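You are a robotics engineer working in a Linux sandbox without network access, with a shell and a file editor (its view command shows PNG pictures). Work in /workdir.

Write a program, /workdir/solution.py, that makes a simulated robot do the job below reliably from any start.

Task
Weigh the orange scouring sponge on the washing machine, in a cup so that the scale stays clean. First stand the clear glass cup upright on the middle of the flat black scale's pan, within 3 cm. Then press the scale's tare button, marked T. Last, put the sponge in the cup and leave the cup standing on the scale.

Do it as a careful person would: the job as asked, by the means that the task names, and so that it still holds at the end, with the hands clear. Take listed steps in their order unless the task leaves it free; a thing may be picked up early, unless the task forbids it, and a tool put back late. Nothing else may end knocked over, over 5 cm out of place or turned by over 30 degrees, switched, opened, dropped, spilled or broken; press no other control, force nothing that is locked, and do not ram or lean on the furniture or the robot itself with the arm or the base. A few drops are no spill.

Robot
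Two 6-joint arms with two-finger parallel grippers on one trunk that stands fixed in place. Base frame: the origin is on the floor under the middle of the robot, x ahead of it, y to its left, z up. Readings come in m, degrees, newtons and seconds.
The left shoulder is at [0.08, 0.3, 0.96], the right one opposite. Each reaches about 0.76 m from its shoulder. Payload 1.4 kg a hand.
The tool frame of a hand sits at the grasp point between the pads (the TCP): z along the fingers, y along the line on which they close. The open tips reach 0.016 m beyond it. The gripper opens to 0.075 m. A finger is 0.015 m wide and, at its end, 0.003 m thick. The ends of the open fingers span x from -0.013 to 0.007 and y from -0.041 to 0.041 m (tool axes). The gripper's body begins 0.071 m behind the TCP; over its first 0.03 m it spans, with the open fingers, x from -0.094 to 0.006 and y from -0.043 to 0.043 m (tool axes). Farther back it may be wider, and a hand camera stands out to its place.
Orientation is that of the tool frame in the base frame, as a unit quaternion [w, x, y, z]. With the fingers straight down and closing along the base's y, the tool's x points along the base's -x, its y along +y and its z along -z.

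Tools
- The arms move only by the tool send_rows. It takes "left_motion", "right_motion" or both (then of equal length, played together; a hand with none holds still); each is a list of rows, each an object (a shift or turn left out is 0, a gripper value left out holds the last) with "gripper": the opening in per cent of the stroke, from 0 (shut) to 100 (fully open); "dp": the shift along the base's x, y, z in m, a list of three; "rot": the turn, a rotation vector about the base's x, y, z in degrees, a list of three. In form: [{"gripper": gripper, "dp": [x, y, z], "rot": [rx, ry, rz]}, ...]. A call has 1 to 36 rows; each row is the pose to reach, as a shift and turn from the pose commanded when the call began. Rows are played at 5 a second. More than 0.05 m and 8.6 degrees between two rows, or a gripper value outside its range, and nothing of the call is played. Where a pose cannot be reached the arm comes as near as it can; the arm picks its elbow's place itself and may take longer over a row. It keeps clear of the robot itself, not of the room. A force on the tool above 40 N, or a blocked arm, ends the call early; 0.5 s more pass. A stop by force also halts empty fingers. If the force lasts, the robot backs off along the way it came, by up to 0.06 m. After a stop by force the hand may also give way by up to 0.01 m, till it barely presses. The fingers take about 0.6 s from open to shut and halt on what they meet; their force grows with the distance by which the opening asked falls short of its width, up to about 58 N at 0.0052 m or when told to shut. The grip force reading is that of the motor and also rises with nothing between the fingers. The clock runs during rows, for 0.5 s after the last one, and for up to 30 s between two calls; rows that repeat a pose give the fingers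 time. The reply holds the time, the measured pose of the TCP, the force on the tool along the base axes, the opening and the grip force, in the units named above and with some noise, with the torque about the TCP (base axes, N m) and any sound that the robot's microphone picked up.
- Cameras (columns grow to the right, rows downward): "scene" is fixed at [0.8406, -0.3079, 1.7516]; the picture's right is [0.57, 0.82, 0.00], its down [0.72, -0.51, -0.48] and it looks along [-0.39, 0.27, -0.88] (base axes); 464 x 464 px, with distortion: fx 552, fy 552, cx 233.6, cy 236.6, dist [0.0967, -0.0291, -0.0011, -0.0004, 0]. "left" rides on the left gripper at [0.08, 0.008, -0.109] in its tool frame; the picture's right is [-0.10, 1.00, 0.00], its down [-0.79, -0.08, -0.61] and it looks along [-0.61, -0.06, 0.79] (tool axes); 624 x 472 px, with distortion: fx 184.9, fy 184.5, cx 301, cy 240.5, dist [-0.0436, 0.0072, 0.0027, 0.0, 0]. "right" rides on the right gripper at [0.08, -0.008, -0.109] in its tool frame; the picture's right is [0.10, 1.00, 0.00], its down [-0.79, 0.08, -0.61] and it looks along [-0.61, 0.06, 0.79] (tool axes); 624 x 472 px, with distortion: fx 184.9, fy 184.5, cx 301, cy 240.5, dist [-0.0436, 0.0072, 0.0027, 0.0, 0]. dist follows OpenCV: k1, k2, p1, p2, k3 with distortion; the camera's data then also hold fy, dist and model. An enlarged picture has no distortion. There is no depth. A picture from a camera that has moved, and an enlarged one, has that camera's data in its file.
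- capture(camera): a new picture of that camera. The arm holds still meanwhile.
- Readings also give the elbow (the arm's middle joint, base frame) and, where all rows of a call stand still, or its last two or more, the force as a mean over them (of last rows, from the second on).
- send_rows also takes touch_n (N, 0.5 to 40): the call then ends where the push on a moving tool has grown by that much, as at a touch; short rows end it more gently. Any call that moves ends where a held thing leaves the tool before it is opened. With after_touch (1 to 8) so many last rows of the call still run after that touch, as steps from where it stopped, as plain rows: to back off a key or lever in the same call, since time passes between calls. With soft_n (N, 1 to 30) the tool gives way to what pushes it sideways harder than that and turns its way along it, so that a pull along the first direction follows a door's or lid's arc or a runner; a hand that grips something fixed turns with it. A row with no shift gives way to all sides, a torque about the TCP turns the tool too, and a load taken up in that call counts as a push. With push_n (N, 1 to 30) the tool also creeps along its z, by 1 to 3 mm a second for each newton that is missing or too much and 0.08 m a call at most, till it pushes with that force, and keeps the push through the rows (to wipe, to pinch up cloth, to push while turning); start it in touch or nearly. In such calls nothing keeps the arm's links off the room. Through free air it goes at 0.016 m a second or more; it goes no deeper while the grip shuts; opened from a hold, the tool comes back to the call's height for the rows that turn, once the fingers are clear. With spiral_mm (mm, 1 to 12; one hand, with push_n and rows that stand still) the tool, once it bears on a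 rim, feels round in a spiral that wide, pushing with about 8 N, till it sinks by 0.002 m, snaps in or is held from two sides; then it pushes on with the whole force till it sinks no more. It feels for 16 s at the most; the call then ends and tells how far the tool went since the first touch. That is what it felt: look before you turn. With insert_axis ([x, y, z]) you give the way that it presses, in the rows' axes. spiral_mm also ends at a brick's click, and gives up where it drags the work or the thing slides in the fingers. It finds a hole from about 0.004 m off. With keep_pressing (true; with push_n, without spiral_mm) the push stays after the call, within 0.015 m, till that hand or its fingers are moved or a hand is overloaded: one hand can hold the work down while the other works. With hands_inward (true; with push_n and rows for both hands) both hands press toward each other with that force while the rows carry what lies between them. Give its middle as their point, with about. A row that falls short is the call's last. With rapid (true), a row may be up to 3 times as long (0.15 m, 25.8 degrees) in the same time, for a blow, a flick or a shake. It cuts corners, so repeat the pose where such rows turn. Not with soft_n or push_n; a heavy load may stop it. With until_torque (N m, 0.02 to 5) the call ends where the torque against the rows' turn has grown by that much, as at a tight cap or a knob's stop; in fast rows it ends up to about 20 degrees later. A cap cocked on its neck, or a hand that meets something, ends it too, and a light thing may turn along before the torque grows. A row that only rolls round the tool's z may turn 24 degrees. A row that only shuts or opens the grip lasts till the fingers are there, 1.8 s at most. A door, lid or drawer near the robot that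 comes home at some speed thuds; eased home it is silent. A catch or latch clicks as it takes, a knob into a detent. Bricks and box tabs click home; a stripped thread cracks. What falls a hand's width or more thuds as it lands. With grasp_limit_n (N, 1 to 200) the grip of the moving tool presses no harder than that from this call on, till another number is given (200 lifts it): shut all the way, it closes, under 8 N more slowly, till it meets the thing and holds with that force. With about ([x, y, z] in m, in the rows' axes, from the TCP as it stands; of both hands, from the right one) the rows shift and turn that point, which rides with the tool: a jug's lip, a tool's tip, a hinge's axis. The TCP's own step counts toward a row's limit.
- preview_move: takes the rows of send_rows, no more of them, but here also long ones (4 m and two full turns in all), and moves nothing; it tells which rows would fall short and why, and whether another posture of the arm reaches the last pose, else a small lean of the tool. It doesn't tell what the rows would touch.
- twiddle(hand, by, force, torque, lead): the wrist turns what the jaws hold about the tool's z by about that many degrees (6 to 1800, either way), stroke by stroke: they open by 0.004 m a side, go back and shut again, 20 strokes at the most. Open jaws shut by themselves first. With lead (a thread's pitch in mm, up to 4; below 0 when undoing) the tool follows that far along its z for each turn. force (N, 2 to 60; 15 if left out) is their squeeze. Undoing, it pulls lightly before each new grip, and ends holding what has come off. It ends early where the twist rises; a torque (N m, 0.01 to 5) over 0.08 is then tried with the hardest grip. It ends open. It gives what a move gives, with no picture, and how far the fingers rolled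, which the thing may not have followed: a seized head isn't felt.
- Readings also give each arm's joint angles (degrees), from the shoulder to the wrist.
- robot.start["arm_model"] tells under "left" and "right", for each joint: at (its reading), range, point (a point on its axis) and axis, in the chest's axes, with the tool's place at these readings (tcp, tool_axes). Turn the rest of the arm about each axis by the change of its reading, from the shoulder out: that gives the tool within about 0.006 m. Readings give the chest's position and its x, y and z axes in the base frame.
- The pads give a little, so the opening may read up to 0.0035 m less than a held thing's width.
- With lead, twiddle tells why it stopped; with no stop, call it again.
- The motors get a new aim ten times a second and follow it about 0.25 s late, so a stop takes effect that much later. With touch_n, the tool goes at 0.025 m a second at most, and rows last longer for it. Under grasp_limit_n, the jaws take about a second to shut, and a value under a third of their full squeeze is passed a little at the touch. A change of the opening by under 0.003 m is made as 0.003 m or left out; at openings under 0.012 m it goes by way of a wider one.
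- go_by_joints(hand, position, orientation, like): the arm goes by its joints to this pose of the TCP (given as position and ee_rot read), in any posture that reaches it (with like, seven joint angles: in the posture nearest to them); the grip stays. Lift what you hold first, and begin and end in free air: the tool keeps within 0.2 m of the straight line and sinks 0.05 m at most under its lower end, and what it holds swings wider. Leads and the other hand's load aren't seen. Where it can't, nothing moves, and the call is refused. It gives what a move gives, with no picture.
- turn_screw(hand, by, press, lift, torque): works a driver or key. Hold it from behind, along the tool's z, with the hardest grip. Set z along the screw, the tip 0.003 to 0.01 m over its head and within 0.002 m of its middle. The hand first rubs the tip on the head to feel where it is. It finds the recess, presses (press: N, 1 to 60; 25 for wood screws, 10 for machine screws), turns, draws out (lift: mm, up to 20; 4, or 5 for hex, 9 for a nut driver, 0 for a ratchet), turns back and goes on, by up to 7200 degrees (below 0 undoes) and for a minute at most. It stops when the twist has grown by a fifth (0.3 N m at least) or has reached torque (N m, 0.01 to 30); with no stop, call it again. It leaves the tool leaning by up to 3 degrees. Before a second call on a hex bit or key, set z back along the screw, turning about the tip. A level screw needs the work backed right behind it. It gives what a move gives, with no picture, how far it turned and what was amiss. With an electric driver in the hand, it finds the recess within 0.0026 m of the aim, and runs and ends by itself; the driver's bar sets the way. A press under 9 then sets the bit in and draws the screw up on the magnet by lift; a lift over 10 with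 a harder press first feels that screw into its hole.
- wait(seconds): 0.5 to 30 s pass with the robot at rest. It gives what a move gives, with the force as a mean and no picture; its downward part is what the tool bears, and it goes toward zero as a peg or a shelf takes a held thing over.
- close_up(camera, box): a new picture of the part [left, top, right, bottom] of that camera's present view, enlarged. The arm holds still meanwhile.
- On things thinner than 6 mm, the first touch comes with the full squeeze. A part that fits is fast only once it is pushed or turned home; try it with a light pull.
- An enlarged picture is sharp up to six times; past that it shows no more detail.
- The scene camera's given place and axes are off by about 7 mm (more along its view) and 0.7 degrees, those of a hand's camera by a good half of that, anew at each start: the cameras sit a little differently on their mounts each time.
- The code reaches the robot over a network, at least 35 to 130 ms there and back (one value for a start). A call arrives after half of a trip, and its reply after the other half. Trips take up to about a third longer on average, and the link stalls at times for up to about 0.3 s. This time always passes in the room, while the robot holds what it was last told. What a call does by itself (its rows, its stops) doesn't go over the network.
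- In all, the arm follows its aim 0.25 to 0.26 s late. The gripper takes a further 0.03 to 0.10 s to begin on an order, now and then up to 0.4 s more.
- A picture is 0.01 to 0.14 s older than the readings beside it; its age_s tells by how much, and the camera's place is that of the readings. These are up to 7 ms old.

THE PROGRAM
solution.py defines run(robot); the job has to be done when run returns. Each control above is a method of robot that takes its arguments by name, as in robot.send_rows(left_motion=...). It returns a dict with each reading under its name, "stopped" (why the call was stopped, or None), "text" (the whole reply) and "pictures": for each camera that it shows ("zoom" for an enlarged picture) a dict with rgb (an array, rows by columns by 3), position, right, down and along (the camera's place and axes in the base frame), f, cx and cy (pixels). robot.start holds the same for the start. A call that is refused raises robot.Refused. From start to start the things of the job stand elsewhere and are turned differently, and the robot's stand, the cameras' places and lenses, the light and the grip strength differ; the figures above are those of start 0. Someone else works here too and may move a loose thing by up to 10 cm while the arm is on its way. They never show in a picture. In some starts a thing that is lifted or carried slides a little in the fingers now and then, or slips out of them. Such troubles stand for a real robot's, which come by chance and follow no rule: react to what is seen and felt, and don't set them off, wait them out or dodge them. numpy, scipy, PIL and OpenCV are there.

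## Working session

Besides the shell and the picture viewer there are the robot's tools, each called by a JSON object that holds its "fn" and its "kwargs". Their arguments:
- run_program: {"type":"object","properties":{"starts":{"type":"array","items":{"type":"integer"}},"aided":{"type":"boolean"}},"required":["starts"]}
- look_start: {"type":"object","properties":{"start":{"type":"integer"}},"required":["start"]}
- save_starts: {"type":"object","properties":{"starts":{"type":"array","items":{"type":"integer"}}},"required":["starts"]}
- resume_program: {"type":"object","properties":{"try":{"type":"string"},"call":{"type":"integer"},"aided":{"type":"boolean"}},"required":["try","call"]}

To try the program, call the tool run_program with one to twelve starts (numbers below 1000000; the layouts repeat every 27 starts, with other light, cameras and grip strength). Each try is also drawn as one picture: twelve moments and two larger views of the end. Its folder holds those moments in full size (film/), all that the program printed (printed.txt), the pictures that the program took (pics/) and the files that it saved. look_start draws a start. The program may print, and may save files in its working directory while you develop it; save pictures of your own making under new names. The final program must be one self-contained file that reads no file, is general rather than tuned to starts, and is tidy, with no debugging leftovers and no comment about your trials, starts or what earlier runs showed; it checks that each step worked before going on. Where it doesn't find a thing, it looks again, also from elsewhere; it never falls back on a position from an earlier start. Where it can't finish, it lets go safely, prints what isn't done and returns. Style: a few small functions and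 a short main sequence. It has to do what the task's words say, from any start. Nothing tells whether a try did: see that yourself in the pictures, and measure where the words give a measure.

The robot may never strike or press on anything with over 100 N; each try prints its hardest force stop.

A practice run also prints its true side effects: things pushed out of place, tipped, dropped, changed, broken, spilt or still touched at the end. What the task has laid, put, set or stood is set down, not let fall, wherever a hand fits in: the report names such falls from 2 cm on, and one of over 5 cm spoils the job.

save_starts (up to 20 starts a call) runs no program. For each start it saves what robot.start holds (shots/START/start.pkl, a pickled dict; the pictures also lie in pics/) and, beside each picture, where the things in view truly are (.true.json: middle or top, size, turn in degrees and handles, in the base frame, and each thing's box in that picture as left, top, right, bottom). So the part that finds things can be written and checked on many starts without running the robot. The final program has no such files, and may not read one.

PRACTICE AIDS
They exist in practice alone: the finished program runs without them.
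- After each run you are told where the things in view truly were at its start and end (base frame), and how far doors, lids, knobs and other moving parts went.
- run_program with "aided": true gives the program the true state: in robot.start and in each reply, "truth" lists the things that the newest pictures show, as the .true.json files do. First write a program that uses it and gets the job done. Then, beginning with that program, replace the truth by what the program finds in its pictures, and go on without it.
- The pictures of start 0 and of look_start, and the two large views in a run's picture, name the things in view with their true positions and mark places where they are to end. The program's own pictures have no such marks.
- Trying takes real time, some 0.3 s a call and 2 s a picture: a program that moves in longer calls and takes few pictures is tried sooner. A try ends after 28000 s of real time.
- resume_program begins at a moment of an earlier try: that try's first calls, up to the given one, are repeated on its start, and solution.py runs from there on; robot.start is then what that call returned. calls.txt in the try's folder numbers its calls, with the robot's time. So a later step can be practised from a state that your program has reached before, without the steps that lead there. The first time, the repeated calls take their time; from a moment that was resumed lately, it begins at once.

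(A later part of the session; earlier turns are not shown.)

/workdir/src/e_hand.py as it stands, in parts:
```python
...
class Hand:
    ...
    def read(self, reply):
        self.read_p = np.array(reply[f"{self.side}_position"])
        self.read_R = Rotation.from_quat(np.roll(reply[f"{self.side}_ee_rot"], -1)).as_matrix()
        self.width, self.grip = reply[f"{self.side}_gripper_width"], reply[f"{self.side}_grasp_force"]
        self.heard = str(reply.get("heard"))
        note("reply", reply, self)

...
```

{"fn": "run_program", "kwargs": {"starts": [10,37,64,91,118,145], "aided": true}}

```text
start 10: the program ran to its end; ended at 501 s after 299 calls; force stops 0; side effects: none; picture: runs/061_start10/film.png
truly, at the start (base frame, m): tumbler middle [0.584, 0.273, 0.896], turned 127.0 degrees; kitchen scale pan top [0.528, 0.12, 0.868], turned -90.0 degrees; kitchen scale tare button middle [0.424, 0.065, 0.869], slid to -0.0 (shut 0.0, open 0.002); scouring sponge middle [0.534, -0.027, 0.884]; tumbler top [0.584, 0.273, 0.862], turned 127.0 degrees; detergent drawer middle [0.407, 0.303, 0.767], slid to -0.0 (shut 0.0, open 0.13); washing machine start button middle [0.353, -0.145, 0.776], slid to -0.0 (shut 0.0, open 0.004); washing machine programme dial middle [0.349, 0.105, 0.768], turned to 0.0 degrees (shut 0.0, open 300.0); hand soap bottle middle [0.58, -0.128, 0.922], turned -90.0 degrees; kitchen scale middle [0.51, 0.12, 0.859], turned -90.0 degrees; hand soap pump middle [0.58, -0.146, 1.025], slid to -0.0 (shut 0.0, open 0.013); soap basket middle [0.535, -0.028, 0.88], turned -78.0 degrees; washing powder box middle [0.667, -0.122, 0.956], turned -90.0 degrees
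truly, at the end (base frame, m): tumbler middle [0.539, 0.128, 0.914], turned 42.0 degrees; kitchen scale pan top [0.528, 0.12, 0.868], turned -90.0 degrees; kitchen scale tare button middle [0.424, 0.065, 0.869], slid to -0.0 (shut 0.0, open 0.002); scouring sponge middle [0.539, 0.129, 0.923]; tumbler top [0.539, 0.128, 0.88], turned 42.0 degrees; detergent drawer middle [0.407, 0.303, 0.767], slid to -0.0 (shut 0.0, open 0.13); washing machine programme dial middle [0.349, 0.105, 0.768], turned to 0.0 degrees (shut 0.0, open 300.0); kitchen scale middle [0.51, 0.12, 0.859], turned -90.0 degrees; washing machine start button middle [0.353, -0.145, 0.776], slid to -0.0 (shut 0.0, open 0.004); hand soap pump middle [0.582, -0.145, 1.025], slid to -0.0 (shut 0.0, open 0.013); hand soap bottle middle [0.583, -0.127, 0.923], turned -96.0 degrees; soap basket middle [0.539, -0.03, 0.88], turned -78.0 degrees; washing powder box middle [0.667, -0.122, 0.956], turned -90.0 degrees
truly, parts that move: kitchen scale tare button slides from 0 (shut) to 2 (open) mm: -0 at the start, -0 to 2 on the way, -0 at the end; detergent drawer slides from 0 (shut) to 130 (open) mm: -0 at the start, -0 to -0 on the way, -0 at the end; washing machine start button slides from 0 (shut) to 4 (open) mm: -0 at the start, -0 to -0 on the way, -0 at the end; washing machine programme dial turns from 0 (shut) to 300 (open) degrees: 0 at the start, 0 to 0 on the way, 0 at the end; hand soap pump slides from 0 (shut) to 13 (open) mm: -0 at the start, -0 to -0 on the way, -0 at the end; washing machine door turns from 0 (shut) to 92 (open) degrees: -0 at the start, -0 to -0 on the way, -0 at the end
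Done: the sponge is in the glass on the tared scale.

start 37: the program ran to its end; ended at 559 s after 333 calls; force stops 0; side effects: none; picture: runs/061_start37/film.png
truly, at the start (base frame, m): tumbler middle [0.584, 0.273, 0.896], turned 127.0 degrees; kitchen scale pan top [0.528, 0.12, 0.868], turned -90.0 degrees; kitchen scale tare button middle [0.424, 0.065, 0.869], slid to -0.0 (shut 0.0, open 0.002); scouring sponge middle [0.534, -0.027, 0.884]; tumbler top [0.584, 0.273, 0.862], turned 127.0 degrees; detergent drawer middle [0.407, 0.303, 0.767], slid to -0.0 (shut 0.0, open 0.13); washing machine start button middle [0.353, -0.145, 0.776], slid to -0.0 (shut 0.0, open 0.004); washing machine programme dial middle [0.349, 0.105, 0.768], turned to 0.0 degrees (shut 0.0, open 300.0); hand soap bottle middle [0.58, -0.128, 0.922], turned -90.0 degrees; kitchen scale middle [0.51, 0.12, 0.859], turned -90.0 degrees; hand soap pump middle [0.58, -0.146, 1.025], slid to -0.0 (shut 0.0, open 0.013); soap basket middle [0.535, -0.028, 0.88], turned -78.0 degrees; washing powder box middle [0.667, -0.122, 0.956], turned -90.0 degrees
truly, at the end (base frame, m): tumbler middle [0.541, 0.128, 0.914], turned 42.0 degrees; kitchen scale pan top [0.528, 0.12, 0.868], turned -90.0 degrees; kitchen scale tare button middle [0.424, 0.064, 0.869], slid to -0.0 (shut 0.0, open 0.002); scouring sponge middle [0.541, 0.128, 0.924]; tumbler top [0.541, 0.128, 0.88], turned 42.0 degrees; detergent drawer middle [0.407, 0.303, 0.767], slid to -0.0 (shut 0.0, open 0.13); washing machine programme dial middle [0.349, 0.105, 0.768], turned to 0.0 degrees (shut 0.0, open 300.0); kitchen scale middle [0.51, 0.12, 0.859], turned -90.0 degrees; washing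 machine start button middle [0.353, -0.145, 0.776], slid to -0.0 (shut 0.0, open 0.004); hand soap pump middle [0.58, -0.146, 1.025], slid to -0.0 (shut 0.0, open 0.013); hand soap bottle middle [0.58, -0.128, 0.923], turned -91.0 degrees; soap basket middle [0.532, -0.029, 0.88], turned -79.0 degrees; washing powder box middle [0.667, -0.122, 0.956], turned -90.0 degrees
truly, parts that move: kitchen scale tare button slides from 0 (shut) to 2 (open) mm: -0 at the start, -0 to 1.8 on the way, -0 at the end; detergent drawer slides from 0 (shut) to 130 (open) mm: -0 at the start, -0 to -0 on the way, -0 at the end; washing machine start button slides from 0 (shut) to 4 (open) mm: -0 at the start, -0 to -0 on the way, -0 at the end; washing machine programme dial turns from 0 (shut) to 300 (open) degrees: 0 at the start, 0 to 0 on the way, 0 at the end; hand soap pump slides from 0 (shut) to 13 (open) mm: -0 at the start, -0 to -0 on the way, -0 at the end; washing machine door turns from 0 (shut) to 92 (open) degrees: -0 at the start, -0 to -0 on the way, -0 at the end
Done: the sponge is in the glass on the tared scale.

start 64: the program ran to its end; ended at 516 s after 317 calls; force stops 0; side effects: none; picture: runs/061_start64/film.png
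truly, at the start (base frame, m): tumbler middle [0.584, 0.273, 0.896], turned 127.0 degrees; kitchen scale pan top [0.528, 0.12, 0.868], turned -90.0 degrees; kitchen scale tare button middle [0.424, 0.065, 0.869], slid to -0.0 (shut 0.0, open 0.002); scouring sponge middle [0.534, -0.027, 0.884]; tumbler top [0.584, 0.273, 0.862], turned 127.0 degrees; detergent drawer middle [0.407, 0.303, 0.767], slid to -0.0 (shut 0.0, open 0.13); washing machine start button middle [0.353, -0.145, 0.776], slid to -0.0 (shut 0.0, open 0.004); washing machine programme dial middle [0.349, 0.105, 0.768], turned to 0.0 degrees (shut 0.0, open 300.0); hand soap bottle middle [0.58, -0.128, 0.922], turned -90.0 degrees; kitchen scale middle [0.51, 0.12, 0.859], turned -90.0 degrees; hand soap pump middle [0.58, -0.146, 1.025], slid to -0.0 (shut 0.0, open 0.013); soap basket middle [0.535, -0.028, 0.88], turned -78.0 degrees; washing powder box middle [0.667, -0.122, 0.956], turned -90.0 degrees
truly, at the end (base frame, m): tumbler middle [0.539, 0.128, 0.914], turned 41.0 degrees; kitchen scale pan top [0.528, 0.12, 0.868], turned -90.0 degrees; kitchen scale tare button middle [0.424, 0.065, 0.869], slid to -0.0 (shut 0.0, open 0.002); scouring sponge middle [0.538, 0.129, 0.926]; tumbler top [0.539, 0.128, 0.88], turned 41.0 degrees; detergent drawer middle [0.407, 0.303, 0.767], slid to -0.0 (shut 0.0, open 0.13); washing machine programme dial middle [0.349, 0.105, 0.768], turned to 0.0 degrees (shut 0.0, open 300.0); kitchen scale middle [0.51, 0.12, 0.859], turned -90.0 degrees; washing machine start button middle [0.353, -0.145, 0.776], slid to -0.0 (shut 0.0, open 0.004); hand soap pump middle [0.58, -0.145, 1.025], slid to -0.0 (shut 0.0, open 0.013); hand soap bottle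 middle [0.581, -0.127, 0.923], turned -93.0 degrees; soap basket middle [0.536, -0.03, 0.88], turned -79.0 degrees; washing powder box middle [0.667, -0.122, 0.956], turned -90.0 degrees
truly, parts that move: kitchen scale tare button slides from 0 (shut) to 2 (open) mm: -0 at the start, -0 to 2 on the way, -0 at the end; detergent drawer slides from 0 (shut) to 130 (open) mm: -0 at the start, -0 to -0 on the way, -0 at the end; washing machine start button slides from 0 (shut) to 4 (open) mm: -0 at the start, -0 to -0 on the way, -0 at the end; washing machine programme dial turns from 0 (shut) to 300 (open) degrees: 0 at the start, 0 to 0 on the way, 0 at the end; hand soap pump slides from 0 (shut) to 13 (open) mm: -0 at the start, -0 to -0 on the way, -0 at the end; washing machine door turns from 0 (shut) to 92 (open) degrees: -0 at the start, -0 to -0 on the way, -0 at the end
Done: the sponge is in the glass on the tared scale.

start 91: the program ran to its end; ended at 377 s after 255 calls; force stops 0; side effects: tumbler broken; tumbler was dropped, not set down; picture: runs/061_start91/film.png
truly, at the start (base frame, m): tumbler middle [0.584, 0.273, 0.896], turned 127.0 degrees; kitchen scale pan top [0.528, 0.12, 0.868], turned -90.0 degrees; kitchen scale tare button middle [0.424, 0.065, 0.869], slid to -0.0 (shut 0.0, open 0.002); scouring sponge middle [0.534, -0.027, 0.884]; tumbler top [0.584, 0.273, 0.862], turned 127.0 degrees; detergent drawer middle [0.407, 0.303, 0.767], slid to -0.0 (shut 0.0, open 0.13); washing machine start button middle [0.353, -0.145, 0.776], slid to -0.0 (shut 0.0, open 0.004); washing machine programme dial middle [0.349, 0.105, 0.768], turned to 0.0 degrees (shut 0.0, open 300.0); hand soap bottle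 middle [0.58, -0.128, 0.922], turned -90.0 degrees; kitchen scale middle [0.51, 0.12, 0.859], turned -90.0 degrees; hand soap pump middle [0.58, -0.146, 1.025], slid to -0.0 (shut 0.0, open 0.013); soap basket middle [0.535, -0.028, 0.88], turned -78.0 degrees; washing powder box middle [0.667, -0.122, 0.956], turned -90.0 degrees
truly, at the end (base frame, m): tumbler middle [7.951, -124.537, -60.044], turned 151.0 degrees; kitchen scale pan top [0.528, 0.118, 0.868], turned -89.0 degrees; kitchen scale tare button middle [0.425, 0.061, 0.869], slid to -0.0 (shut 0.0, open 0.002); scouring sponge middle [0.526, -0.037, 0.884]; detergent drawer middle [0.407, 0.303, 0.767], slid to -0.0 (shut 0.0, open 0.13); washing machine programme dial middle [0.349, 0.105, 0.768], turned to 0.0 degrees (shut 0.0, open 300.0); kitchen scale middle [0.51, 0.118, 0.859], turned -89.0 degrees; washing machine start button middle [0.353, -0.145, 0.776], slid to -0.0 (shut 0.0, open 0.004); hand soap pump middle [0.581, -0.146, 1.025], slid to -0.0 (shut 0.0, open 0.013); hand soap bottle middle [0.582, -0.128, 0.923], turned -93.0 degrees; soap basket middle [0.535, -0.029, 0.88], turned -78.0 degrees; washing powder box middle [0.667, -0.122, 0.956], turned -90.0 degrees
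truly, parts that move: kitchen scale tare button slides from 0 (shut) to 2 (open) mm: -0 at the start, -0 to -0 on the way, -0 at the end; detergent drawer slides from 0 (shut) to 130 (open) mm: -0 at the start, -0 to -0 on the way, -0 at the end; washing machine start button slides from 0 (shut) to 4 (open) mm: -0 at the start, -0 to -0 on the way, -0 at the end; washing machine programme dial turns from 0 (shut) to 300 (open) degrees: 0 at the start, 0 to 0 on the way, 0 at the end; hand soap pump slides from 0 (shut) to 13 (open) mm: -0 at the start, -0 to -0 on the way, -0 at the end
Not done: stand the glass on the scale, press tare, put the sponge in the glass (the glass is not to be seen standing).

start 118: the program ran to its end; ended at 430 s after 273 calls; force stops 0; side effects: none; picture: runs/061_start118/film.png
truly, at the start (base frame, m): tumbler middle [0.584, 0.273, 0.896], turned 127.0 degrees; kitchen scale pan top [0.528, 0.12, 0.868], turned -90.0 degrees; kitchen scale tare button middle [0.424, 0.065, 0.869], slid to -0.0 (shut 0.0, open 0.002); scouring sponge middle [0.534, -0.027, 0.884]; tumbler top [0.584, 0.273, 0.862], turned 127.0 degrees; detergent drawer middle [0.407, 0.303, 0.767], slid to -0.0 (shut 0.0, open 0.13); washing machine start button middle [0.353, -0.145, 0.776], slid to -0.0 (shut 0.0, open 0.004); washing machine programme dial middle [0.349, 0.105, 0.768], turned to 0.0 degrees (shut 0.0, open 300.0); hand soap bottle middle [0.58, -0.128, 0.922], turned -90.0 degrees; kitchen scale middle [0.51, 0.12, 0.859], turned -90.0 degrees; hand soap pump middle [0.58, -0.146, 1.025], slid to -0.0 (shut 0.0, open 0.013); soap basket middle [0.535, -0.028, 0.88], turned -78.0 degrees; washing powder box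 middle [0.667, -0.122, 0.956], turned -90.0 degrees
truly, at the end (base frame, m): tumbler middle [0.536, 0.123, 0.914], turned 34.0 degrees; kitchen scale pan top [0.528, 0.12, 0.868], turned -90.0 degrees; kitchen scale tare button middle [0.424, 0.065, 0.869], slid to -0.0 (shut 0.0, open 0.002); scouring sponge middle [0.536, 0.124, 0.921]; tumbler top [0.536, 0.123, 0.88], turned 34.0 degrees; detergent drawer middle [0.407, 0.303, 0.767], slid to -0.0 (shut 0.0, open 0.13); washing machine programme dial middle [0.349, 0.105, 0.768], turned to 0.0 degrees (shut 0.0, open 300.0); kitchen scale middle [0.51, 0.12, 0.859], turned -90.0 degrees; washing machine start button middle [0.353, -0.145, 0.776], slid to -0.0 (shut 0.0, open 0.004); hand soap pump middle [0.58, -0.146, 1.025], slid to -0.0 (shut 0.0, open 0.013); hand soap bottle middle [0.58, -0.128, 0.923], turned -91.0 degrees; soap basket middle [0.537, -0.027, 0.88], turned -77.0 degrees; washing powder box middle [0.667, -0.122, 0.956], turned -90.0 degrees
truly, parts that move: kitchen scale tare button slides from 0 (shut) to 2 (open) mm: -0 at the start, -0 to 1.2 on the way, -0 at the end; detergent drawer slides from 0 (shut) to 130 (open) mm: -0 at the start, -0 to -0 on the way, -0 at the end; washing machine start button slides from 0 (shut) to 4 (open) mm: -0 at the start, -0 to -0 on the way, -0 at the end; washing machine programme dial turns from 0 (shut) to 300 (open) degrees: 0 at the start, 0 to 0 on the way, 0 at the end; hand soap pump slides from 0 (shut) to 13 (open) mm: -0 at the start, -0 to -0 on the way, -0 at the end; washing machine door turns from 0 (shut) to 92 (open) degrees: -0 at the start, -0 to -0 on the way, -0 at the end
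Done: the sponge is in the glass on the tared scale.

start 145: the program ran to its end; ended at 426 s after 267 calls; force stops 0; side effects: none; picture: runs/061_start145/film.png
truly, at the start (base frame, m): tumbler middle [0.584, 0.273, 0.896], turned 127.0 degrees; kitchen scale pan top [0.528, 0.12, 0.868], turned -90.0 degrees; kitchen scale tare button middle [0.424, 0.065, 0.869], slid to -0.0 (shut 0.0, open 0.002); scouring sponge middle [0.534, -0.027, 0.884]; tumbler top [0.584, 0.273, 0.862], turned 127.0 degrees; detergent drawer middle [0.407, 0.303, 0.767], slid to -0.0 (shut 0.0, open 0.13); washing machine start button middle [0.353, -0.145, 0.776], slid to -0.0 (shut 0.0, open 0.004); washing machine programme dial middle [0.349, 0.105, 0.768], turned to 0.0 degrees (shut 0.0, open 300.0); hand soap bottle middle [0.58, -0.128, 0.922], turned -90.0 degrees; kitchen scale middle [0.51, 0.12, 0.859], turned -90.0 degrees; hand soap pump middle [0.58, -0.146, 1.025], slid to -0.0 (shut 0.0, open 0.013); soap basket middle [0.535, -0.028, 0.88], turned -78.0 degrees; washing powder box middle [0.667, -0.122, 0.956], turned -90.0 degrees
truly, at the end (base frame, m): tumbler middle [0.543, 0.13, 0.914], turned 48.0 degrees; kitchen scale pan top [0.528, 0.12, 0.868], turned -90.0 degrees; kitchen scale tare button middle [0.424, 0.065, 0.869], slid to -0.0 (shut 0.0, open 0.002); scouring sponge middle [0.544, 0.13, 0.921]; tumbler top [0.543, 0.13, 0.88], turned 48.0 degrees; detergent drawer middle [0.407, 0.303, 0.767], slid to -0.0 (shut 0.0, open 0.13); washing machine programme dial middle [0.349, 0.105, 0.768], turned to 0.0 degrees (shut 0.0, open 300.0); kitchen scale middle [0.51, 0.12, 0.859], turned -90.0 degrees; washing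 machine start button middle [0.353, -0.145, 0.776], slid to -0.0 (shut 0.0, open 0.004); hand soap pump middle [0.58, -0.146, 1.025], slid to -0.0 (shut 0.0, open 0.013); hand soap bottle middle [0.581, -0.128, 0.922], turned -92.0 degrees; soap basket middle [0.537, -0.028, 0.88], turned -78.0 degrees; washing powder box middle [0.667, -0.122, 0.956], turned -90.0 degrees
truly, parts that move: kitchen scale tare button slides from 0 (shut) to 2 (open) mm: -0 at the start, -0 to 1.7 on the way, -0 at the end; detergent drawer slides from 0 (shut) to 130 (open) mm: -0 at the start, -0 to -0 on the way, -0 at the end; washing machine start button slides from 0 (shut) to 4 (open) mm: -0 at the start, -0 to -0 on the way, -0 at the end; washing machine programme dial turns from 0 (shut) to 300 (open) degrees: 0 at the start, 0 to 0 on the way, 0 at the end; hand soap pump slides from 0 (shut) to 13 (open) mm: -0 at the start, -0 to -0 on the way, -0 at the end; washing machine door turns from 0 (shut) to 92 (open) degrees: -0 at the start, -0 to -0 on the way, -0 at the end
Done: the sponge is in the glass on the tared scale.
```

```bash
cd /workdir; python3 dev/sum.py 061 | cut -c1-420; grep -nE "^(cup|drag|stroke|rim|lift|carry|   !)" runs/061_start91/notes.txt | cut -c1-125 | awk -F: '$1>0' | tail -62 | head -48
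```

```text
start10 cups c.47 c.45 c.47 c.44 drag drag drag drag c.44 c.44 c.46 c.44 drag drag drag drag c.46 c.44 c.46 c.45 drag drag drag drag sgrip stroke stroke stroke stroke drag drag2 drag rim60w7 carry L.55 c.44 [click] press fill0.0/0.0 sgrip i(2,-1,11) fill0.15/0.14 t(2,-1,12) [left18] t(17,-4,39) t(11,-3,40) t(9,-3,12)T1 fill0.3/0.0
start37 cups c.46 c.44 c.41 c.45 c.43 [left71] drag drag drag drag c.47 c.47 c.45 c.44 c.45 c.45 c.45 drag drag drag drag c.47 c.45 c.46 c.44 c.44 c.44 drag drag drag drag sgrip stroke c.45 stroke c.43 stroke c.45 stroke c.47 drag drag2 drag rim66w12 carry L.52 c.28 rim58w8 carry L.56 c.37 [click] press fill0.0/0.0 sgrip i(1,2,11) fill0.15/0.15 t(3,2,12) t(18,-4,36) t(10,-2,34) t(5,0,4) fill0.31/0.0
start64 cups c.43 c.42 c.41 c.44 c.44 drag [left72] drag drag drag c.44 c.46 c.43 c.41 c.42 c.43 drag drag drag drag c.45 c.46 c.44 c.42 c.43 c.43 drag drag drag drag sgrip c.46 stroke c.46 stroke c.47 stroke c.45 stroke c.47 drag [left71] drag2 drag rim63w11 carry L.51 c.32 [click] press fill0.0/0.0 sgrip i(2,-1,11) fill0.16/0.15 t(2,-2,12) [left20] t(17,-4,30) t(12,-3,30) t(9,-1,-1)T6 fill0.29/0.0
start91 cups c.44 c.42 c.46 c.44 drag drag drag drag c.44 c.42 c.45 c.42 drag drag drag drag sgrip stroke stroke stroke stroke drag drag2 drag drag drag [ 315.2 None crash w 75] c.11 cups c.24 c.21 c.25 c.16 c.23 c.21 c.25 c.19 c.26 cups c.26 c.22 c.27 c.24 c.21 c.27 cups c.25 c.33 c.32 c.3 c.24 c.23 cups c.26 c.27 c.23 c.21 c.21 c.21 cups c.3 c.19 c.42 c.19 c.18 c.19 cups c.27 c.27 c.21 c.24 c.21 c.22 cups c.33 c.28
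start118 cups c.41 c.41 c.41 c.42 drag drag drag drag sgrip c.47 stroke c.47 stroke c.45 stroke c.45 drag drag2 drag rim64w8 carry L.51 c.38 rim54w8 carry L.52 rim52w7 carry [click] press fill0.0/0.0 sgrip i(2,-1,12) fill0.17/0.14 t(2,-1,12) t(17,-5,34) t(11,-3,34) t(6,0,5) fill0.33/0.0
start145 cups c.34 drag c.44 c.43 c.39 c.39 c.38 c.38 drag drag drag drag c.43 c.35 drag sgrip c.42 stroke c.42 stroke c.45 stroke c.42 stroke c.41 c.46 c.47 drag drag2 drag rim62w10 carry L.54 c.31 [click] press fill0.0/0.0 sgrip i(0,0,11) fill0.17/0.15 t(2,-1,12) t(17,-4,32) t(11,-3,32) t(7,-1,8) fill0.31/0.0
58:cup H 0.53 152.0 at 481,333,854 err -5,9,4 tilt 0
59:cup H 0.51 152.0 at 482,333,853 err -4,9,3 tilt 0
60:cup H 0.52 152.0 at 482,333,853 err -4,9,3 tilt 0
61:drag H 71.97 73.3 925.78 738.28 -3.64 off 0,0,0 w 73 g 7.6 F [-2. -2. -0.] L 19
62:drag2 H off -53,-76,70 w 73 g 6.7 F [-3. -3. -0.] L 19
63:drag H 69.2 73.0 923.26 655.38 -3.64 off 0,0,0 w 73 g 7.0 F [-2. -2.  0.] L 19
64:drag H 66.82 73.0 923.47 642.75 -3.64 off 0,0,0 w 73 g 6.6 F [-1. -2.  0.] L 19
65:drag H 64.71 73.0 923.89 631.18 -3.64 off 0,0,0 w 73 g 6.3 F [-2. -2.  1.] L 19
66:   ! 315.2 None crash w 75
68:cup H 0.11 152.0 at 438,276,865 err -7513,124813,60955 tilt 164
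69:cups H 0.24 0.21 0.2
70:cup H 0.24 152.0 at 379,240,846 err -7572,124777,60936 tilt 164
71:cup H 0.21 152.0 at 378,200,835 err -7573,124737,60925 tilt 164
72:cup H 0.25 152.0 at 380,254,833 err -7571,124791,60923 tilt 164
73:cup H 0.16 152.0 at 390,368,856 err -7561,124905,60946 tilt 164
74:cup H 0.23 152.0 at 378,233,851 err -7573,124770,60941 tilt 164
75:cup H 0.21 143.0 at 377,202,841 err -7574,124739,60931 tilt 164
77:cup H 0.25 152.0 at 426,198,872 err -7525,124735,60962 tilt 164
78:cup H 0.19 152.0 at 428,196,874 err -7523,124733,60964 tilt 164
79:cup H 0.26 152.0 at 426,200,871 err -7525,124737,60961 tilt 164
80:cups S 0.38 0.33 0.33
81:cup S 0.26 152.0 at 532,-64,860 err -7419,124473,60950 tilt 164
82:cup S 0.22 152.0 at 338,118,844 err -7613,124655,60934 tilt 164
83:cup S 0.27 152.0 at 532,-62,855 err -7419,124475,60945 tilt 164
84:cup S 0.24 152.0 at 422,457,845 err -7529,124994,60935 tilt 164
85:cup S 0.21 152.0 at 343,106,852 err -7608,124643,60942 tilt 164
86:cup S 0.27 152.0 at 532,-58,851 err -7419,124479,60941 tilt 164
88:cups H 0.38 0.36 0.36
89:cup H 0.25 152.0 at 298,199,857 err -7653,124736,60947 tilt 164
90:cup H 0.33 152.0 at 309,166,853 err -7642,124703,60943 tilt 164
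91:cup H 0.32 152.0 at 309,164,856 err -7642,124701,60946 tilt 164
92:cup H 0.3 136.0 at 598,-131,849 err -7353,124406,60939 tilt 164
93:cup H 0.24 152.0 at 377,88,850 err -7574,124625,60940 tilt 164
94:cup H 0.23 152.0 at 381,201,858 err -7570,124738,60948 tilt 164
95:cups S 0.37 0.34 0.32
96:cup S 0.26 152.0 at 532,-63,861 err -7419,124474,60951 tilt 164
97:cup S 0.27 152.0 at 531,-58,853 err -7420,124479,60943 tilt 164
98:cup S 0.23 152.0 at 421,464,840 err -7530,125001,60930 tilt 164
99:cup S 0.21 152.0 at 340,114,843 err -7611,124651,60933 tilt 164
100:cup S 0.21 152.0 at 342,107,848 err -7609,124644,60938 tilt 164
101:cup S 0.21 152.0 at 338,121,843 err -7613,124658,60933 tilt 164
103:cups H 0.35 0.29 0.28
104:cup H 0.3 152.0 at 314,220,853 err -7637,124757,60943 tilt 164
105:cup H 0.19 152.0 at 385,177,866 err -7566,124714,60956 tilt 164
106:cup H 0.42 77.0 at 312,177,844 err -7639,124714,60934 tilt 164
107:cup H 0.19 152.0 at 384,218,851 err -7567,124755,60941 tilt 164
108:cup H 0.18 152.0 at 386,179,850 err -7565,124716,60940 tilt 164
109:cup H 0.19 152.0 at 386,219,849 err -7565,124756,60939 tilt 164
```

```bash
cd /workdir && grep -nE "^(cup|drag|stroke|locate)" runs/061_start91/notes.txt | sed -n '45,62p' | cut -c1-110; awk '$1>=56 && $1<=66' runs/061_start91/trace.txt | cut -c1-95 | paste - <(awk '$1>=56 && $1<=66 {print $NF}' runs/061_start91/trace.txt) | tail -26; for s in 10 37 64 118 145; do grep -B2 -A1 "^drag2" runs/061_start$s/notes.txt | cut -c1-90; done; ls runs/061_start91/film
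```

```text
54:cup H 0.59 152.0 at 479,332,856 err -7,8,6 tilt 0
55:cup H 0.49 152.0 at 481,333,853 err -5,9,3 tilt 0
56:cup H 0.53 152.0 at 482,333,853 err -4,9,3 tilt 0
57:cup H 0.51 152.0 at 481,333,854 err -5,9,4 tilt 0
58:cup H 0.53 152.0 at 481,333,854 err -5,9,4 tilt 0
59:cup H 0.51 152.0 at 482,333,853 err -4,9,3 tilt 0
60:cup H 0.52 152.0 at 482,333,853 err -4,9,3 tilt 0
61:drag H 71.97 73.3 925.78 738.28 -3.64 off 0,0,0 w 73 g 7.6 F [-2. -2. -0.] L 19
62:drag2 H off -53,-76,70 w 73 g 6.7 F [-3. -3. -0.] L 19
63:drag H 69.2 73.0 923.26 655.38 -3.64 off 0,0,0 w 73 g 7.0 F [-2. -2.  0.] L 19
64:drag H 66.82 73.0 923.47 642.75 -3.64 off 0,0,0 w 73 g 6.6 F [-1. -2.  0.] L 19
65:drag H 64.71 73.0 923.89 631.18 -3.64 off 0,0,0 w 73 g 6.3 F [-2. -2.  1.] L 19
67:locate H 0.91 109.0 -0.15 -1.97 -5.22 0.04 -0.14 1.17
68:cup H 0.11 152.0 at 438,276,865 err -7513,124813,60955 tilt 164
69:cups H 0.24 0.21 0.2
70:cup H 0.24 152.0 at 379,240,846 err -7572,124777,60936 tilt 164
71:cup H 0.21 152.0 at 378,200,835 err -7573,124737,60925 tilt 164
72:cup H 0.25 152.0 at 380,254,833 err -7571,124791,60923 tilt 164
56 t271.1 p 455,298,915 p-aim 7,10,-22 load -19 dq [ 0.1  2.8  1.1 -6.  -0.3  0.1] q [55. 73. 1	75
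56 t272.5 p 456,299,915 p-aim 0,1,-3 load 2 dq [ 0.  -0.4  1.7 -1.4  0.  -0.1] q [55. 73. 12. 3	75
56 t273.9 p 457,299,915 p-aim -1,0,-5 load 26 dq [-0.  -1.2  3.5 -2.4  0.2 -0.1] q [55. 72. 14.	75
56 t275.3 p 457,299,920 p-aim 0,0,-4 load 46 dq [-0.  -0.8  2.5 -1.6  0.1  0. ] q [55. 72. 13. 	75
58 t277.4 p 462,306,920 p-aim 4,7,-5 load 46 dq [ 0.   0.4  2.1 -4.8  0.1 -0. ] q [55. 73. 12. 	75
60 t279.6 p 462,309,924 p-aim 0,1,-1 load 46 dq [ 0.  -0.3  1.2 -1.3  0.1  0.1] q [55. 74. 12. 	75
60 t281.9 p 463,309,923 p-aim -1,0,-2 load 27 dq [ 0.1  0.   0.2  0.2 -0.1  0. ] q [55. 74. 11.	75
60 t283.3 p 462,308,913 p-aim -2,-1,-11 load 11 dq [ 0.1  0.5  0.6 -0.1  0.1  0.1] q [55. 75. 1	75
60 t285.0 p 463,309,925 p-aim -1,1,4 load 44 dq [ 0.  -0.8  1.2 -0.9  0.1  0. ] q [55. 73. 12. 	75
60 t287.2 p 468,316,926 p-aim 5,8,0 load 19 dq [ 0.   0.5  1.8 -5.6  0.1  0.1] q [55. 75. 12. 2	75
60 t288.9 p 468,316,926 p-aim -1,0,-6 load 19 dq [ 0.  -0.5  2.2 -1.5  0.1  0.1] q [55. 74. 12.	73
61 t293.7 p 428,257,923 p-aim -41,-58,-8 load 19 dq [ -0.1 -25.7  51.  -24.6   0.4   0.1] q [55	73
62 t294.9 p 428,257,924 p-aim 0,-2,-6 load 19 dq [-0.2  0.4  0.2  0.2  0.3  0. ] q [55. 49. 61.	73
62 t296.9 p 421,247,923 p-aim -7,-12,-7 load 19 dq [-0.2 -2.   2.5  2.6  0.2 -0. ] q [55. 47. 6	73
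62 t298.5 p 421,247,923 p-aim 2,2,8 load 19 dq [-0.  -0.5  0.3 -1.6 -0.  -0.1] q [55. 47. 63.  	73
63 t299.7 p 421,247,923 p-aim 2,2,8 load 19 dq [-0.  -0.5  0.3 -1.6 -0.  -0.1] q [55. 47. 63.  	73
63 t301.7 p 415,236,923 p-aim -5,-9,9 load 19 dq [-0.1 -2.8  2.4  1.  -0.1 -0.2] q [55. 44. 66.	73
63 t303.3 p 415,236,923 p-aim 2,2,9 load 19 dq [-0.  -0.6  0.4 -1.6 -0.  -0.1] q [55. 44. 66.  	73
64 t304.5 p 415,236,923 p-aim 2,2,9 load 19 dq [-0.  -0.6  0.4 -1.6 -0.  -0.1] q [55. 44. 66.  	73
64 t306.5 p 408,227,924 p-aim -5,-7,9 load 19 dq [-0.  -2.6  2.1  0.9 -0.  -0. ] q [55. 42. 67.	73
64 t308.1 p 408,227,924 p-aim 2,3,9 load 19 dq [-0.  -0.6  0.4 -1.9  0.   0.1] q [55. 42. 67.  	73
65 t309.3 p 408,227,924 p-aim 2,3,9 load 19 dq [-0.  -0.6  0.4 -1.9  0.   0.1] q [55. 42. 67.  	73
65 t310.7 p 400,216,926 p-aim -6,-7,11 load 19 dq [-0.1 -3.8  6.2 -5.2  0.4  0.2] q [54. 39. 73	73
65 t313.0 p 385,198,955 p-aim -15,-18,30 load 19 dq [-0.1 -6.1  0.5  8.7  0.8  0.1] q [54. 33. 	75
65 t315.2 p 402,168,1032 p-aim 8,-38,57 load 19 dq [ -2.7  15.8 -54.1  59.9  -0.4  -0.4] q [52.	75
cup H 0.56 152.0 at 465,334,854 err -14,9,4 tilt 0
drag H 69.52 74.5 924.05 729.66 -3.67 off 0,0,0 w 74 g 6.1 F [-4. -5.  0.] L 31
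drag2 H off -58,-74,68 w 74 g 4.4 F [-0.  1.  1.] L 31
drag H 65.17 72.2 911.86 644.56 -3.67 off 0,0,0 w 72 g 0.1 F [-1. -3. -0.] L 31
cup H 0.5 152.0 at 494,328,852 err -8,0,2 tilt 0
drag H 76.66 74.0 938.08 742.98 -5.68 off 0,0,0 w 74 g 7.1 F [4. 5. 0.] L 15
drag2 H off -52,-75,84 w 74 g 6.0 F [-2. -4. -1.] L 15
drag H 71.62 72.0 921.75 655.43 -5.68 off 0,0,0 w 72 g 0.0 F [-1. -1. -0.] L 15
drag H 70.44 72.4 922.65 721.31 -3.82 off 0,0,0 w 72 g 2.8 F [-3. -4.  0.] L 11
   ! 365.5 stopped in row 15 (right hand): the held thing left the tool; the comm None w 7
drag2 H off -58,-74,66 w 71 g 52.9 F [-1. -2. -2.] L 11
drag H 65.48 72.0 906.88 633.4 -3.82 off 0,0,0 w 72 g 0.1 F [ 0.  1. -1.] L 11
cup H 0.53 152.0 at 504,311,852 err -5,-3,2 tilt 0
drag H 73.66 74.5 929.81 730.9 -6.07 off 0,0,0 w 74 g 6.9 F [2. 4. 0.] L 4
drag2 H off -69,-64,75 w 74 g 5.9 F [-0. -2.  1.] L 4
drag H 68.54 72.0 911.73 645.32 -6.07 off 0,0,0 w 72 g 0.0 F [-2. -1. -1.] L 4
cup H 0.49 152.0 at 483,318,852 err -11,-4,2 tilt 0
drag H 71.94 74.2 925.35 723.73 -3.5 off 0,0,0 w 74 g 7.1 F [2. 3. 1.] L -31
drag2 H off -59,-74,71 w 74 g 5.4 F [-2. -4. -0.] L -31
drag H 65.69 69.1 903.5 634.55 -3.5 off 0,0,0 w 69 g 0.1 F [ 1.  3. -0.] L -31
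00_0s.png
01_9s.png
02_34s.png
03_54s.png
04_80s.png
05_109s.png
06_138s.png
07_175s.png
08_220s.png
09_259s.png
10_319s.png
11_377s.png
```

```bash
cd /workdir && for r in 061_start10 061_start118 061_start145 044_start45 044_start53 035_start26 051_start216; do n=$(grep -n "^drag2" runs/$r/notes.txt | head -1 | cut -d: -f1); [ -z "$n" ] && continue; echo $r; awk -v n=$n '$1>=n-2 && $1<=n+1 {printf "%s:z%s,dz%s,w%s  ", $1, gensub(/.*,/,"",1,$4), gensub(/.*,/,"",1,$6), $NF} END {print ""}' runs/$r/trace.txt | tr -s ' ' | rev | cut -c1-260 | rev; done; grep -h "^drag2" runs/0[345]*_start*/notes.txt | awk '{print $6}' | sort | uniq -c; cat runs/061_start91/calls.txt | sed -n '1,3p'; grep -n "t29[3-9]\|29[3-9]\.[0-9]" runs/061_start91/calls.txt | cut -c1-220
```

```text
061_start10
061_start118
061_start145
044_start45
044_start53
035_start26
051_start216
      2 71
      4 72
      6 73
     14 74
      1 75
      7 w
1 2.8 s send_rows
2 2.9 s capture
3 3.0 s capture
174:174 293.7 s send_rows
175:175 294.9 s send_rows
176:176 296.9 s send_rows
177:177 298.5 s send_rows
178:178 299.7 s send_rowsbash: rev: command not found
bash: rev: command not found
bash: rev: command not found
bash: rev: command not found
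bash: rev: command not found
bash: rev: command not found
bash: rev: command not found
bash: rev: command not found
bash: rev: command not found
bash: rev: command not found
bash: rev: command not found
bash: rev: command not found
bash: rev: command not found
bash: rev: command not found
```

```bash
cd /workdir && python3 - <<'E'
import glob,re
for d in sorted(glob.glob('runs/0[3-6]*_start*')):
    if d[5:8]<'034': continue
    try: L=open(d+'/notes.txt').read().splitlines(); T=[l.split() for l in open(d+'/trace.txt')]
    except Exception: continue
    for i,l in enumerate(L):
        if l.startswith('drag2'):
            seq=[t for t in T if int(t[0]) in (i,i+1,i+2)]
            k=[j for j,t in enumerate(seq) if int(t[0])==i+1]
            if not k: continue
            print(d[5:],'g',l.split()[7],' '.join(f"w{t[-1]}/{t[5].split(',')[-1]}" for t in seq[max(0,k[0]-1):k[0]+5]), '|', L[i+1][:24])
E
```

```text
034_start0 g 5.7 w74/-3 w75/-2 w75/-18 w72/-4 w75/-4 w75/-10 | drag H 60.42 72.0 off 0,
034_start18 g 4.5 w73/-3 w75/-3 w75/-11 w72/2 w75/2 w75/-4 | drag H 52.57 72.0 off 0,
034_start25 g 4.3 w74/-3 w75/-2 w75/-16 w72/-2 w75/-2 w75/-8 | drag H 52.35 72.0 off 0,
034_start26 g 5.8 w74/-11 w75/-7 w75/-20 w72/-1 w75/-2 w75/-7 | drag H 65.45 72.0 off 0,
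035_start22 g 4.1 w74/-1 w75/-2 w75/-16 w69/-1 w75/-1 w75/-6 | drag H 54.3 69.1 off 0,0
035_start26 g 5.7 w74/-8 w75/-8 w75/-21 w72/-4 w75/-4 w75/-7 | drag H 71.41 72.0 off 0,
035_start26 g 6.1 w73/-6 w73/-8 w73/-9 w73/8 w73/8 w73/8 | drag H 60.46 73.1 off 0,
035_start5 g 6.3 w73/-1 w73/-2 w73/-2 w73/11 w73/11 w73/11 | drag H 57.28 73.0 off 0,
035_start9 g 5.3 w74/-2 w75/-5 w75/-18 w72/-1 w75/-1 w75/-7 | drag H 54.18 72.0 off 0,
037_start10 g 0.0 w71/2 w75/-3 w75/-18 w72/-2 w75/-3 w75/-8 | drag H 70.76 72.2 off 0,
037_start37 g 4.5 w74/-1 w75/-3 w75/-19 w72/-4 w75/-4 w75/-10 | drag H 54.62 72.0 off 0,
044_start44 g 8.7 w72/0 w75/-1 w75/-14 w71/0 w75/0 w75/-2 | drag H 68.4 70.9 919.95 
044_start44 g 8.8 w71/0 w75/-3 w75/-20 w71/-2 w75/-3 w75/-9 | drag H 54.6 70.6 901.59 
044_start45 g 0.0 w72/6 w75/-1 w75/-14 w71/-2 w75/-2 w75/-3 | drag H 72.01 70.6 920.84
044_start45 g 6.6 w73/-6 w75/-6 w75/-20 w69/-1 w75/-1 w75/-2 | drag H 69.85 69.0 916.85
044_start53 g 5.2 w74/-14 w75/-12 w75/-24 w69/-5 w75/-4 w75/-4 | drag H 68.79 69.3 915.23
044_start54 g 0.0 w72/3 w75/-2 w75/-13 w71/-2 w75/-2 w75/-3 | drag H 64.93 71.1 914.49
044_start54 g 5.0 w74/-8 w75/-4 w75/-15 w72/-1 w75/-1 w75/-1 | drag H 67.35 72.0 915.61
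044_start54 g 6.9 w75/1 w75/0 w75/-15 w72/0 w75/0 w75/-6 | drag H 55.49 72.0 906.06
046_start211 g 6.3 w74/2 w75/-1 w75/-14 w72/-2 w75/-2 w75/-5 | drag H 55.2 72.0 911.01 
051_start214 g 4.4 w72/-1 w75/-4 w75/-20 w72/-4 w75/-5 w75/-10 | drag H 54.66 72.2 904.34
051_start215 g 3.6 w74/-13 w75/-9 w75/-21 w72/-1 w75/-1 w75/0 | drag H 66.17 71.8 909.32
051_start216 g 3.5 w73/-6 w75/-7 w75/-17 w72/-2 w75/-2 w75/-4 | drag H 62.7 72.0 907.87 
051_start221 g 6.5 w74/-1 w75/-2 w75/-16 w72/-2 w75/-2 w75/-6 | drag H 54.58 72.0 904.73
052_start217 g 6.1 w73/-18 w75/-17 w75/-26 w72/-2 w75/-2 w75/-2 | drag H 70.34 72.0 916.53
054_start48 g 4.8 w74/-5 w75/-2 w75/-19 w72/-5 w75/-4 w75/-10 | drag H 69.5 72.1 916.73 
054_start48 g 3.3 w74/-1 w75/-2 w75/-13 w72/0 w75/0 w75/-6 | drag H 55.41 72.1 908.08
061_start10 g 4.4 w74/-8 w75/-8 w75/-16 w72/-2 w75/-2 w75/-3 | drag H 65.17 72.2 911.86
061_start118 g 5.9 w74/-10 w75/-5 w75/-20 w72/-4 w75/-4 w75/-9 | drag H 68.54 72.0 911.73
061_start145 g 5.4 w74/-5 w75/-3 w75/-21 w69/-3 w75/-3 w75/-10 | drag H 65.69 69.1 903.5 
061_start37 g 6.0 w74/-7 w75/-7 w75/-20 w72/-4 w75/-4 w75/-7 | drag H 71.62 72.0 921.75
061_start64 g 52.9 w71/0 w75/-6 w75/-20 w72/-3 w75/-3 w75/-4 | drag H 65.48 72.0 906.88
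061_start91 g 6.7 w73/-8 w73/-6 w73/-7 w73/8 w73/8 w73/9 | drag H 69.2 73.0 923.26 
```

```bash
cd /workdir; cat > dev/e24.py <<'E'
def run(robot):
    r = robot.start
    print("start", r["right_gripper_width"], r["right_grasp_force"])
    def jaws(w, n=3, **k):
        r = robot.send_rows(right_motion=[dict(gripper=100 * w / 0.075)] * n, **k)
        print(w, k, "->", r["right_gripper_width"], r["right_grasp_force"], r["stopped"])
        if n == 4: print(r["text"][:700])
    jaws(0.075, 4)
    jaws(0.075, 3, grasp_limit_n=200)
    jaws(0.066, 5, grasp_limit_n=3)
    jaws(0.075)
    for w in (0.071, 0.071, 0.071, 0.07, 0.07, 0.07, 0.068, 0.068, 0.068):
        jaws(w, 5, grasp_limit_n=3)
        jaws(0.075)
E
cp dev/e24.py solution.py
```

```text
(no output)
```

{"fn": "resume_program", "kwargs": {"try": "061_start91", "call": 174, "aided": true}}

```text
start 91: the program ran to its end; ended at 324 s after 22 calls; force stops 0; side effects: tumbler is still touched; picture: runs/062_start91/film.png
truly, at the start (base frame, m): tumbler middle [0.584, 0.273, 0.896], turned 127.0 degrees; kitchen scale pan top [0.528, 0.12, 0.868], turned -90.0 degrees; kitchen scale tare button middle [0.424, 0.065, 0.869], slid to -0.0 (shut 0.0, open 0.002); scouring sponge middle [0.534, -0.027, 0.884]; tumbler top [0.584, 0.273, 0.862], turned 127.0 degrees; detergent drawer middle [0.407, 0.303, 0.767], slid to -0.0 (shut 0.0, open 0.13); washing machine start button middle [0.353, -0.145, 0.776], slid to -0.0 (shut 0.0, open 0.004); washing machine programme dial middle [0.349, 0.105, 0.768], turned to 0.0 degrees (shut 0.0, open 300.0); hand soap bottle middle [0.58, -0.128, 0.922], turned -90.0 degrees; kitchen scale middle [0.51, 0.12, 0.859], turned -90.0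 degrees; hand soap pump middle [0.58, -0.146, 1.025], slid to -0.0 (shut 0.0, open 0.013); soap basket middle [0.535, -0.028, 0.88], turned -78.0 degrees; washing powder box middle [0.667, -0.122, 0.956], turned -90.0 degrees
truly, at the end (base frame, m): tumbler middle [0.451, 0.271, 0.896], turned 64.0 degrees; kitchen scale pan top [0.528, 0.12, 0.868], turned -90.0 degrees; kitchen scale tare button middle [0.424, 0.065, 0.869], slid to -0.0 (shut 0.0, open 0.002); scouring sponge middle [0.526, -0.037, 0.884]; tumbler top [0.451, 0.271, 0.862], turned 64.0 degrees; detergent drawer middle [0.407, 0.303, 0.767], slid to -0.0 (shut 0.0, open 0.13); kitchen scale middle [0.51, 0.12, 0.859], turned -90.0 degrees; washing machine programme dial middle [0.349, 0.105, 0.768], turned to 0.0 degrees (shut 0.0, open 300.0); soap basket middle [0.535, -0.029, 0.88], turned -78.0 degrees; hand soap bottle middle [0.582, -0.128, 0.923], turned -93.0 degrees; hand soap pump middle [0.581, -0.146, 1.025], slid to -0.0 (shut 0.0, open 0.013); washing powder box middle [0.667, -0.122, 0.956], turned -90.0 degrees
truly, parts that move: kitchen scale tare button slides from 0 (shut) to 2 (open) mm: -0 at the start, -0 to -0 on the way, -0 at the end; detergent drawer slides from 0 (shut) to 130 (open) mm: -0 at the start, -0 to -0 on the way, -0 at the end; washing machine start button slides from 0 (shut) to 4 (open) mm: -0 at the start, -0 to -0 on the way, -0 at the end; washing machine programme dial turns from 0 (shut) to 300 (open) degrees: 0 at the start, 0 to 0 on the way, 0 at the end; hand soap pump slides from 0 (shut) to 13 (open) mm: -0 at the start, -0 to -0 on the way, -0 at the end
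start 0.073 6.5
0.075 {} -> 0.073 6.5 None
clock: 295.1
left_position: [0.3101, 0.2986, 0.888]
left_ee_rot: [0.483, 0.003, 0.875, -0.001]
left_wrist_force: [-0.3, -0.4, -0.3]
left_mean force: [0.02, -0.09, 0.06]
left_wrist_torque: [0.01, -0.02, 0.04]
left_gripper_width: 0.0749
left_grasp_force: 0.1
left_joint angles: [0.3, -43.8, 0.0, 170.3, -4.3, 90.0, -0.1]
left_elbow: [-0.1029, 0.3011, 1.1509]
right_position: [0.4414, 0.2441, 0.916]
right_ee_rot: [0.492, -0.366, 0.741, 0.274]
right_wrist_force: [1.3, 1.4, -1.4]
right_mean force: [0.84, 0.92, -0.7]
right_wrist_torque: [0.03, 0.02, 0.02]
right_gripper_width: 0.073
right_grasp_force: 6.5
right_joint angles: [54.6, 49.3, 0.0, 74.7, -12.6, 89.2, 2.6]
right_elbow: [0.1881, -0.1209, 1.13
0.075 {'grasp_limit_n': 200} -> 0.073 6.8 None
0.066 {'grasp_limit_n': 3} -> 0.073 7.2 None
0.075 {} -> 0.073 6.3 None
0.071 {'grasp_limit_n': 3} -> 0.073 6.2 None
0.075 {} -> 0.073 6.3 None
0.071 {'grasp_limit_n': 3} -> 0.073 6.9 None
0.075 {} -> 0.073 6.1 None
0.071 {'grasp_limit_n': 3} -> 0.073 7.2 None
0.075 {} -> 0.073 6.6 None
0.07 {'grasp_limit_n': 3} -> 0.073 6.3 None
0.075 {} -> 0.073 6.3 None
0.07 {'grasp_limit_n': 3} -> 0.073 6.7 None
0.075 {} -> 0.073 6.5 None
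0.07 {'grasp_limit_n': 3} -> 0.073 6.4 None
0.075 {} -> 0.073 6.8 None
0.068 {'grasp_limit_n': 3} -> 0.073 6.6 None
0.075 {} -> 0.073 6.5 None
0.068 {'grasp_limit_n': 3} -> 0.073 6.7 None
0.075 {} -> 0.073 6.2 None
0.068 {'grasp_limit_n': 3} -> 0.073 6.3 None
0.075 {} -> 0.073 5.8 None
```

```bash
cd /workdir && cat > dev/e24.py <<'E'
def run(robot):
    def jaws(w, n=3, **k):
        r = robot.send_rows(right_motion=[dict(gripper=100 * w / 0.075)] * n, **k)
        print(w, k, "->", r["right_gripper_width"], r["right_grasp_force"], r["stopped"])
        return r["right_gripper_width"] > 0.0745
    for w in (0.0745, 0.074, 0.0735):
        if jaws(w):
            return
    for w, limit in ((0.071, 8), (0.066, 8), (0.066, 10), (0.066, 13), (0.066, 18), (0.066, 25), (0.066, 35)):
        jaws(w, 3, grasp_limit_n=limit)
        if jaws(0.075):
            return
E
cp dev/e24.py solution.py
```

```text
(no output)
```

{"fn": "resume_program", "kwargs": {"try": "061_start91", "call": 174, "aided": true}}

```text
start 91: the program ran to its end; ended at 312 s after 15 calls; force stops 0; side effects: none; picture: runs/063_start91/film.png
truly, at the start (base frame, m): tumbler middle [0.584, 0.273, 0.896], turned 127.0 degrees; kitchen scale pan top [0.528, 0.12, 0.868], turned -90.0 degrees; kitchen scale tare button middle [0.424, 0.065, 0.869], slid to -0.0 (shut 0.0, open 0.002); scouring sponge middle [0.534, -0.027, 0.884]; tumbler top [0.584, 0.273, 0.862], turned 127.0 degrees; detergent drawer middle [0.407, 0.303, 0.767], slid to -0.0 (shut 0.0, open 0.13); washing machine start button middle [0.353, -0.145, 0.776], slid to -0.0 (shut 0.0, open 0.004); washing machine programme dial middle [0.349, 0.105, 0.768], turned to 0.0 degrees (shut 0.0,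 open 300.0); hand soap bottle middle [0.58, -0.128, 0.922], turned -90.0 degrees; kitchen scale middle [0.51, 0.12, 0.859], turned -90.0 degrees; hand soap pump middle [0.58, -0.146, 1.025], slid to -0.0 (shut 0.0, open 0.013); soap basket middle [0.535, -0.028, 0.88], turned -78.0 degrees; washing powder box middle [0.667, -0.122, 0.956], turned -90.0 degrees
truly, at the end (base frame, m): tumbler middle [0.451, 0.271, 0.896], turned 64.0 degrees; kitchen scale pan top [0.528, 0.12, 0.868], turned -90.0 degrees; kitchen scale tare button middle [0.424, 0.065, 0.869], slid to -0.0 (shut 0.0, open 0.002); scouring sponge middle [0.526, -0.037, 0.884]; tumbler top [0.451, 0.271, 0.862], turned 64.0 degrees; detergent drawer middle [0.407, 0.303, 0.767], slid to -0.0 (shut 0.0, open 0.13); kitchen scale middle [0.51, 0.12, 0.859], turned -90.0 degrees; washing machine programme dial middle [0.349, 0.105, 0.768], turned to 0.0 degrees (shut 0.0, open 300.0); soap basket middle [0.535, -0.029, 0.88], turned -78.0 degrees; hand soap bottle middle [0.582, -0.128, 0.923], turned -93.0 degrees; hand soap pump middle [0.581, -0.146, 1.025], slid to -0.0 (shut 0.0, open 0.013); washing powder box middle [0.667, -0.122, 0.956], turned -90.0 degrees
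truly, parts that move: kitchen scale tare button slides from 0 (shut) to 2 (open) mm: -0 at the start, -0 to -0 on the way, -0 at the end; detergent drawer slides from 0 (shut) to 130 (open) mm: -0 at the start, -0 to -0 on the way, -0 at the end; washing machine start button slides from 0 (shut) to 4 (open) mm: -0 at the start, -0 to -0 on the way, -0 at the end; washing machine programme dial turns from 0 (shut) to 300 (open) degrees: 0 at the start, 0 to 0 on the way, 0 at the end; hand soap pump slides from 0 (shut) to 13 (open) mm: -0 at the start, -0 to -0 on the way, -0 at the end
0.0745 {} -> 0.073 6.5 None
0.074 {} -> 0.073 6.8 None
0.0735 {} -> 0.073 7.2 None
0.071 {'grasp_limit_n': 8} -> 0.073 6.3 None
0.075 {} -> 0.073 6.2 None
0.066 {'grasp_limit_n': 8} -> 0.073 6.3 None
0.075 {} -> 0.073 6.6 None
0.066 {'grasp_limit_n': 10} -> 0.073 6.1 None
0.075 {} -> 0.073 7.2 None
0.066 {'grasp_limit_n': 13} -> 0.073 15.6 None
0.075 {} -> 0.073 15.5 None
0.066 {'grasp_limit_n': 18} -> 0.073 15.4 None
0.075 {} -> 0.073 15.6 None
0.066 {'grasp_limit_n': 25} -> 0.0726 22.8 None
0.075 {} -> 0.0749 0.0 None
```

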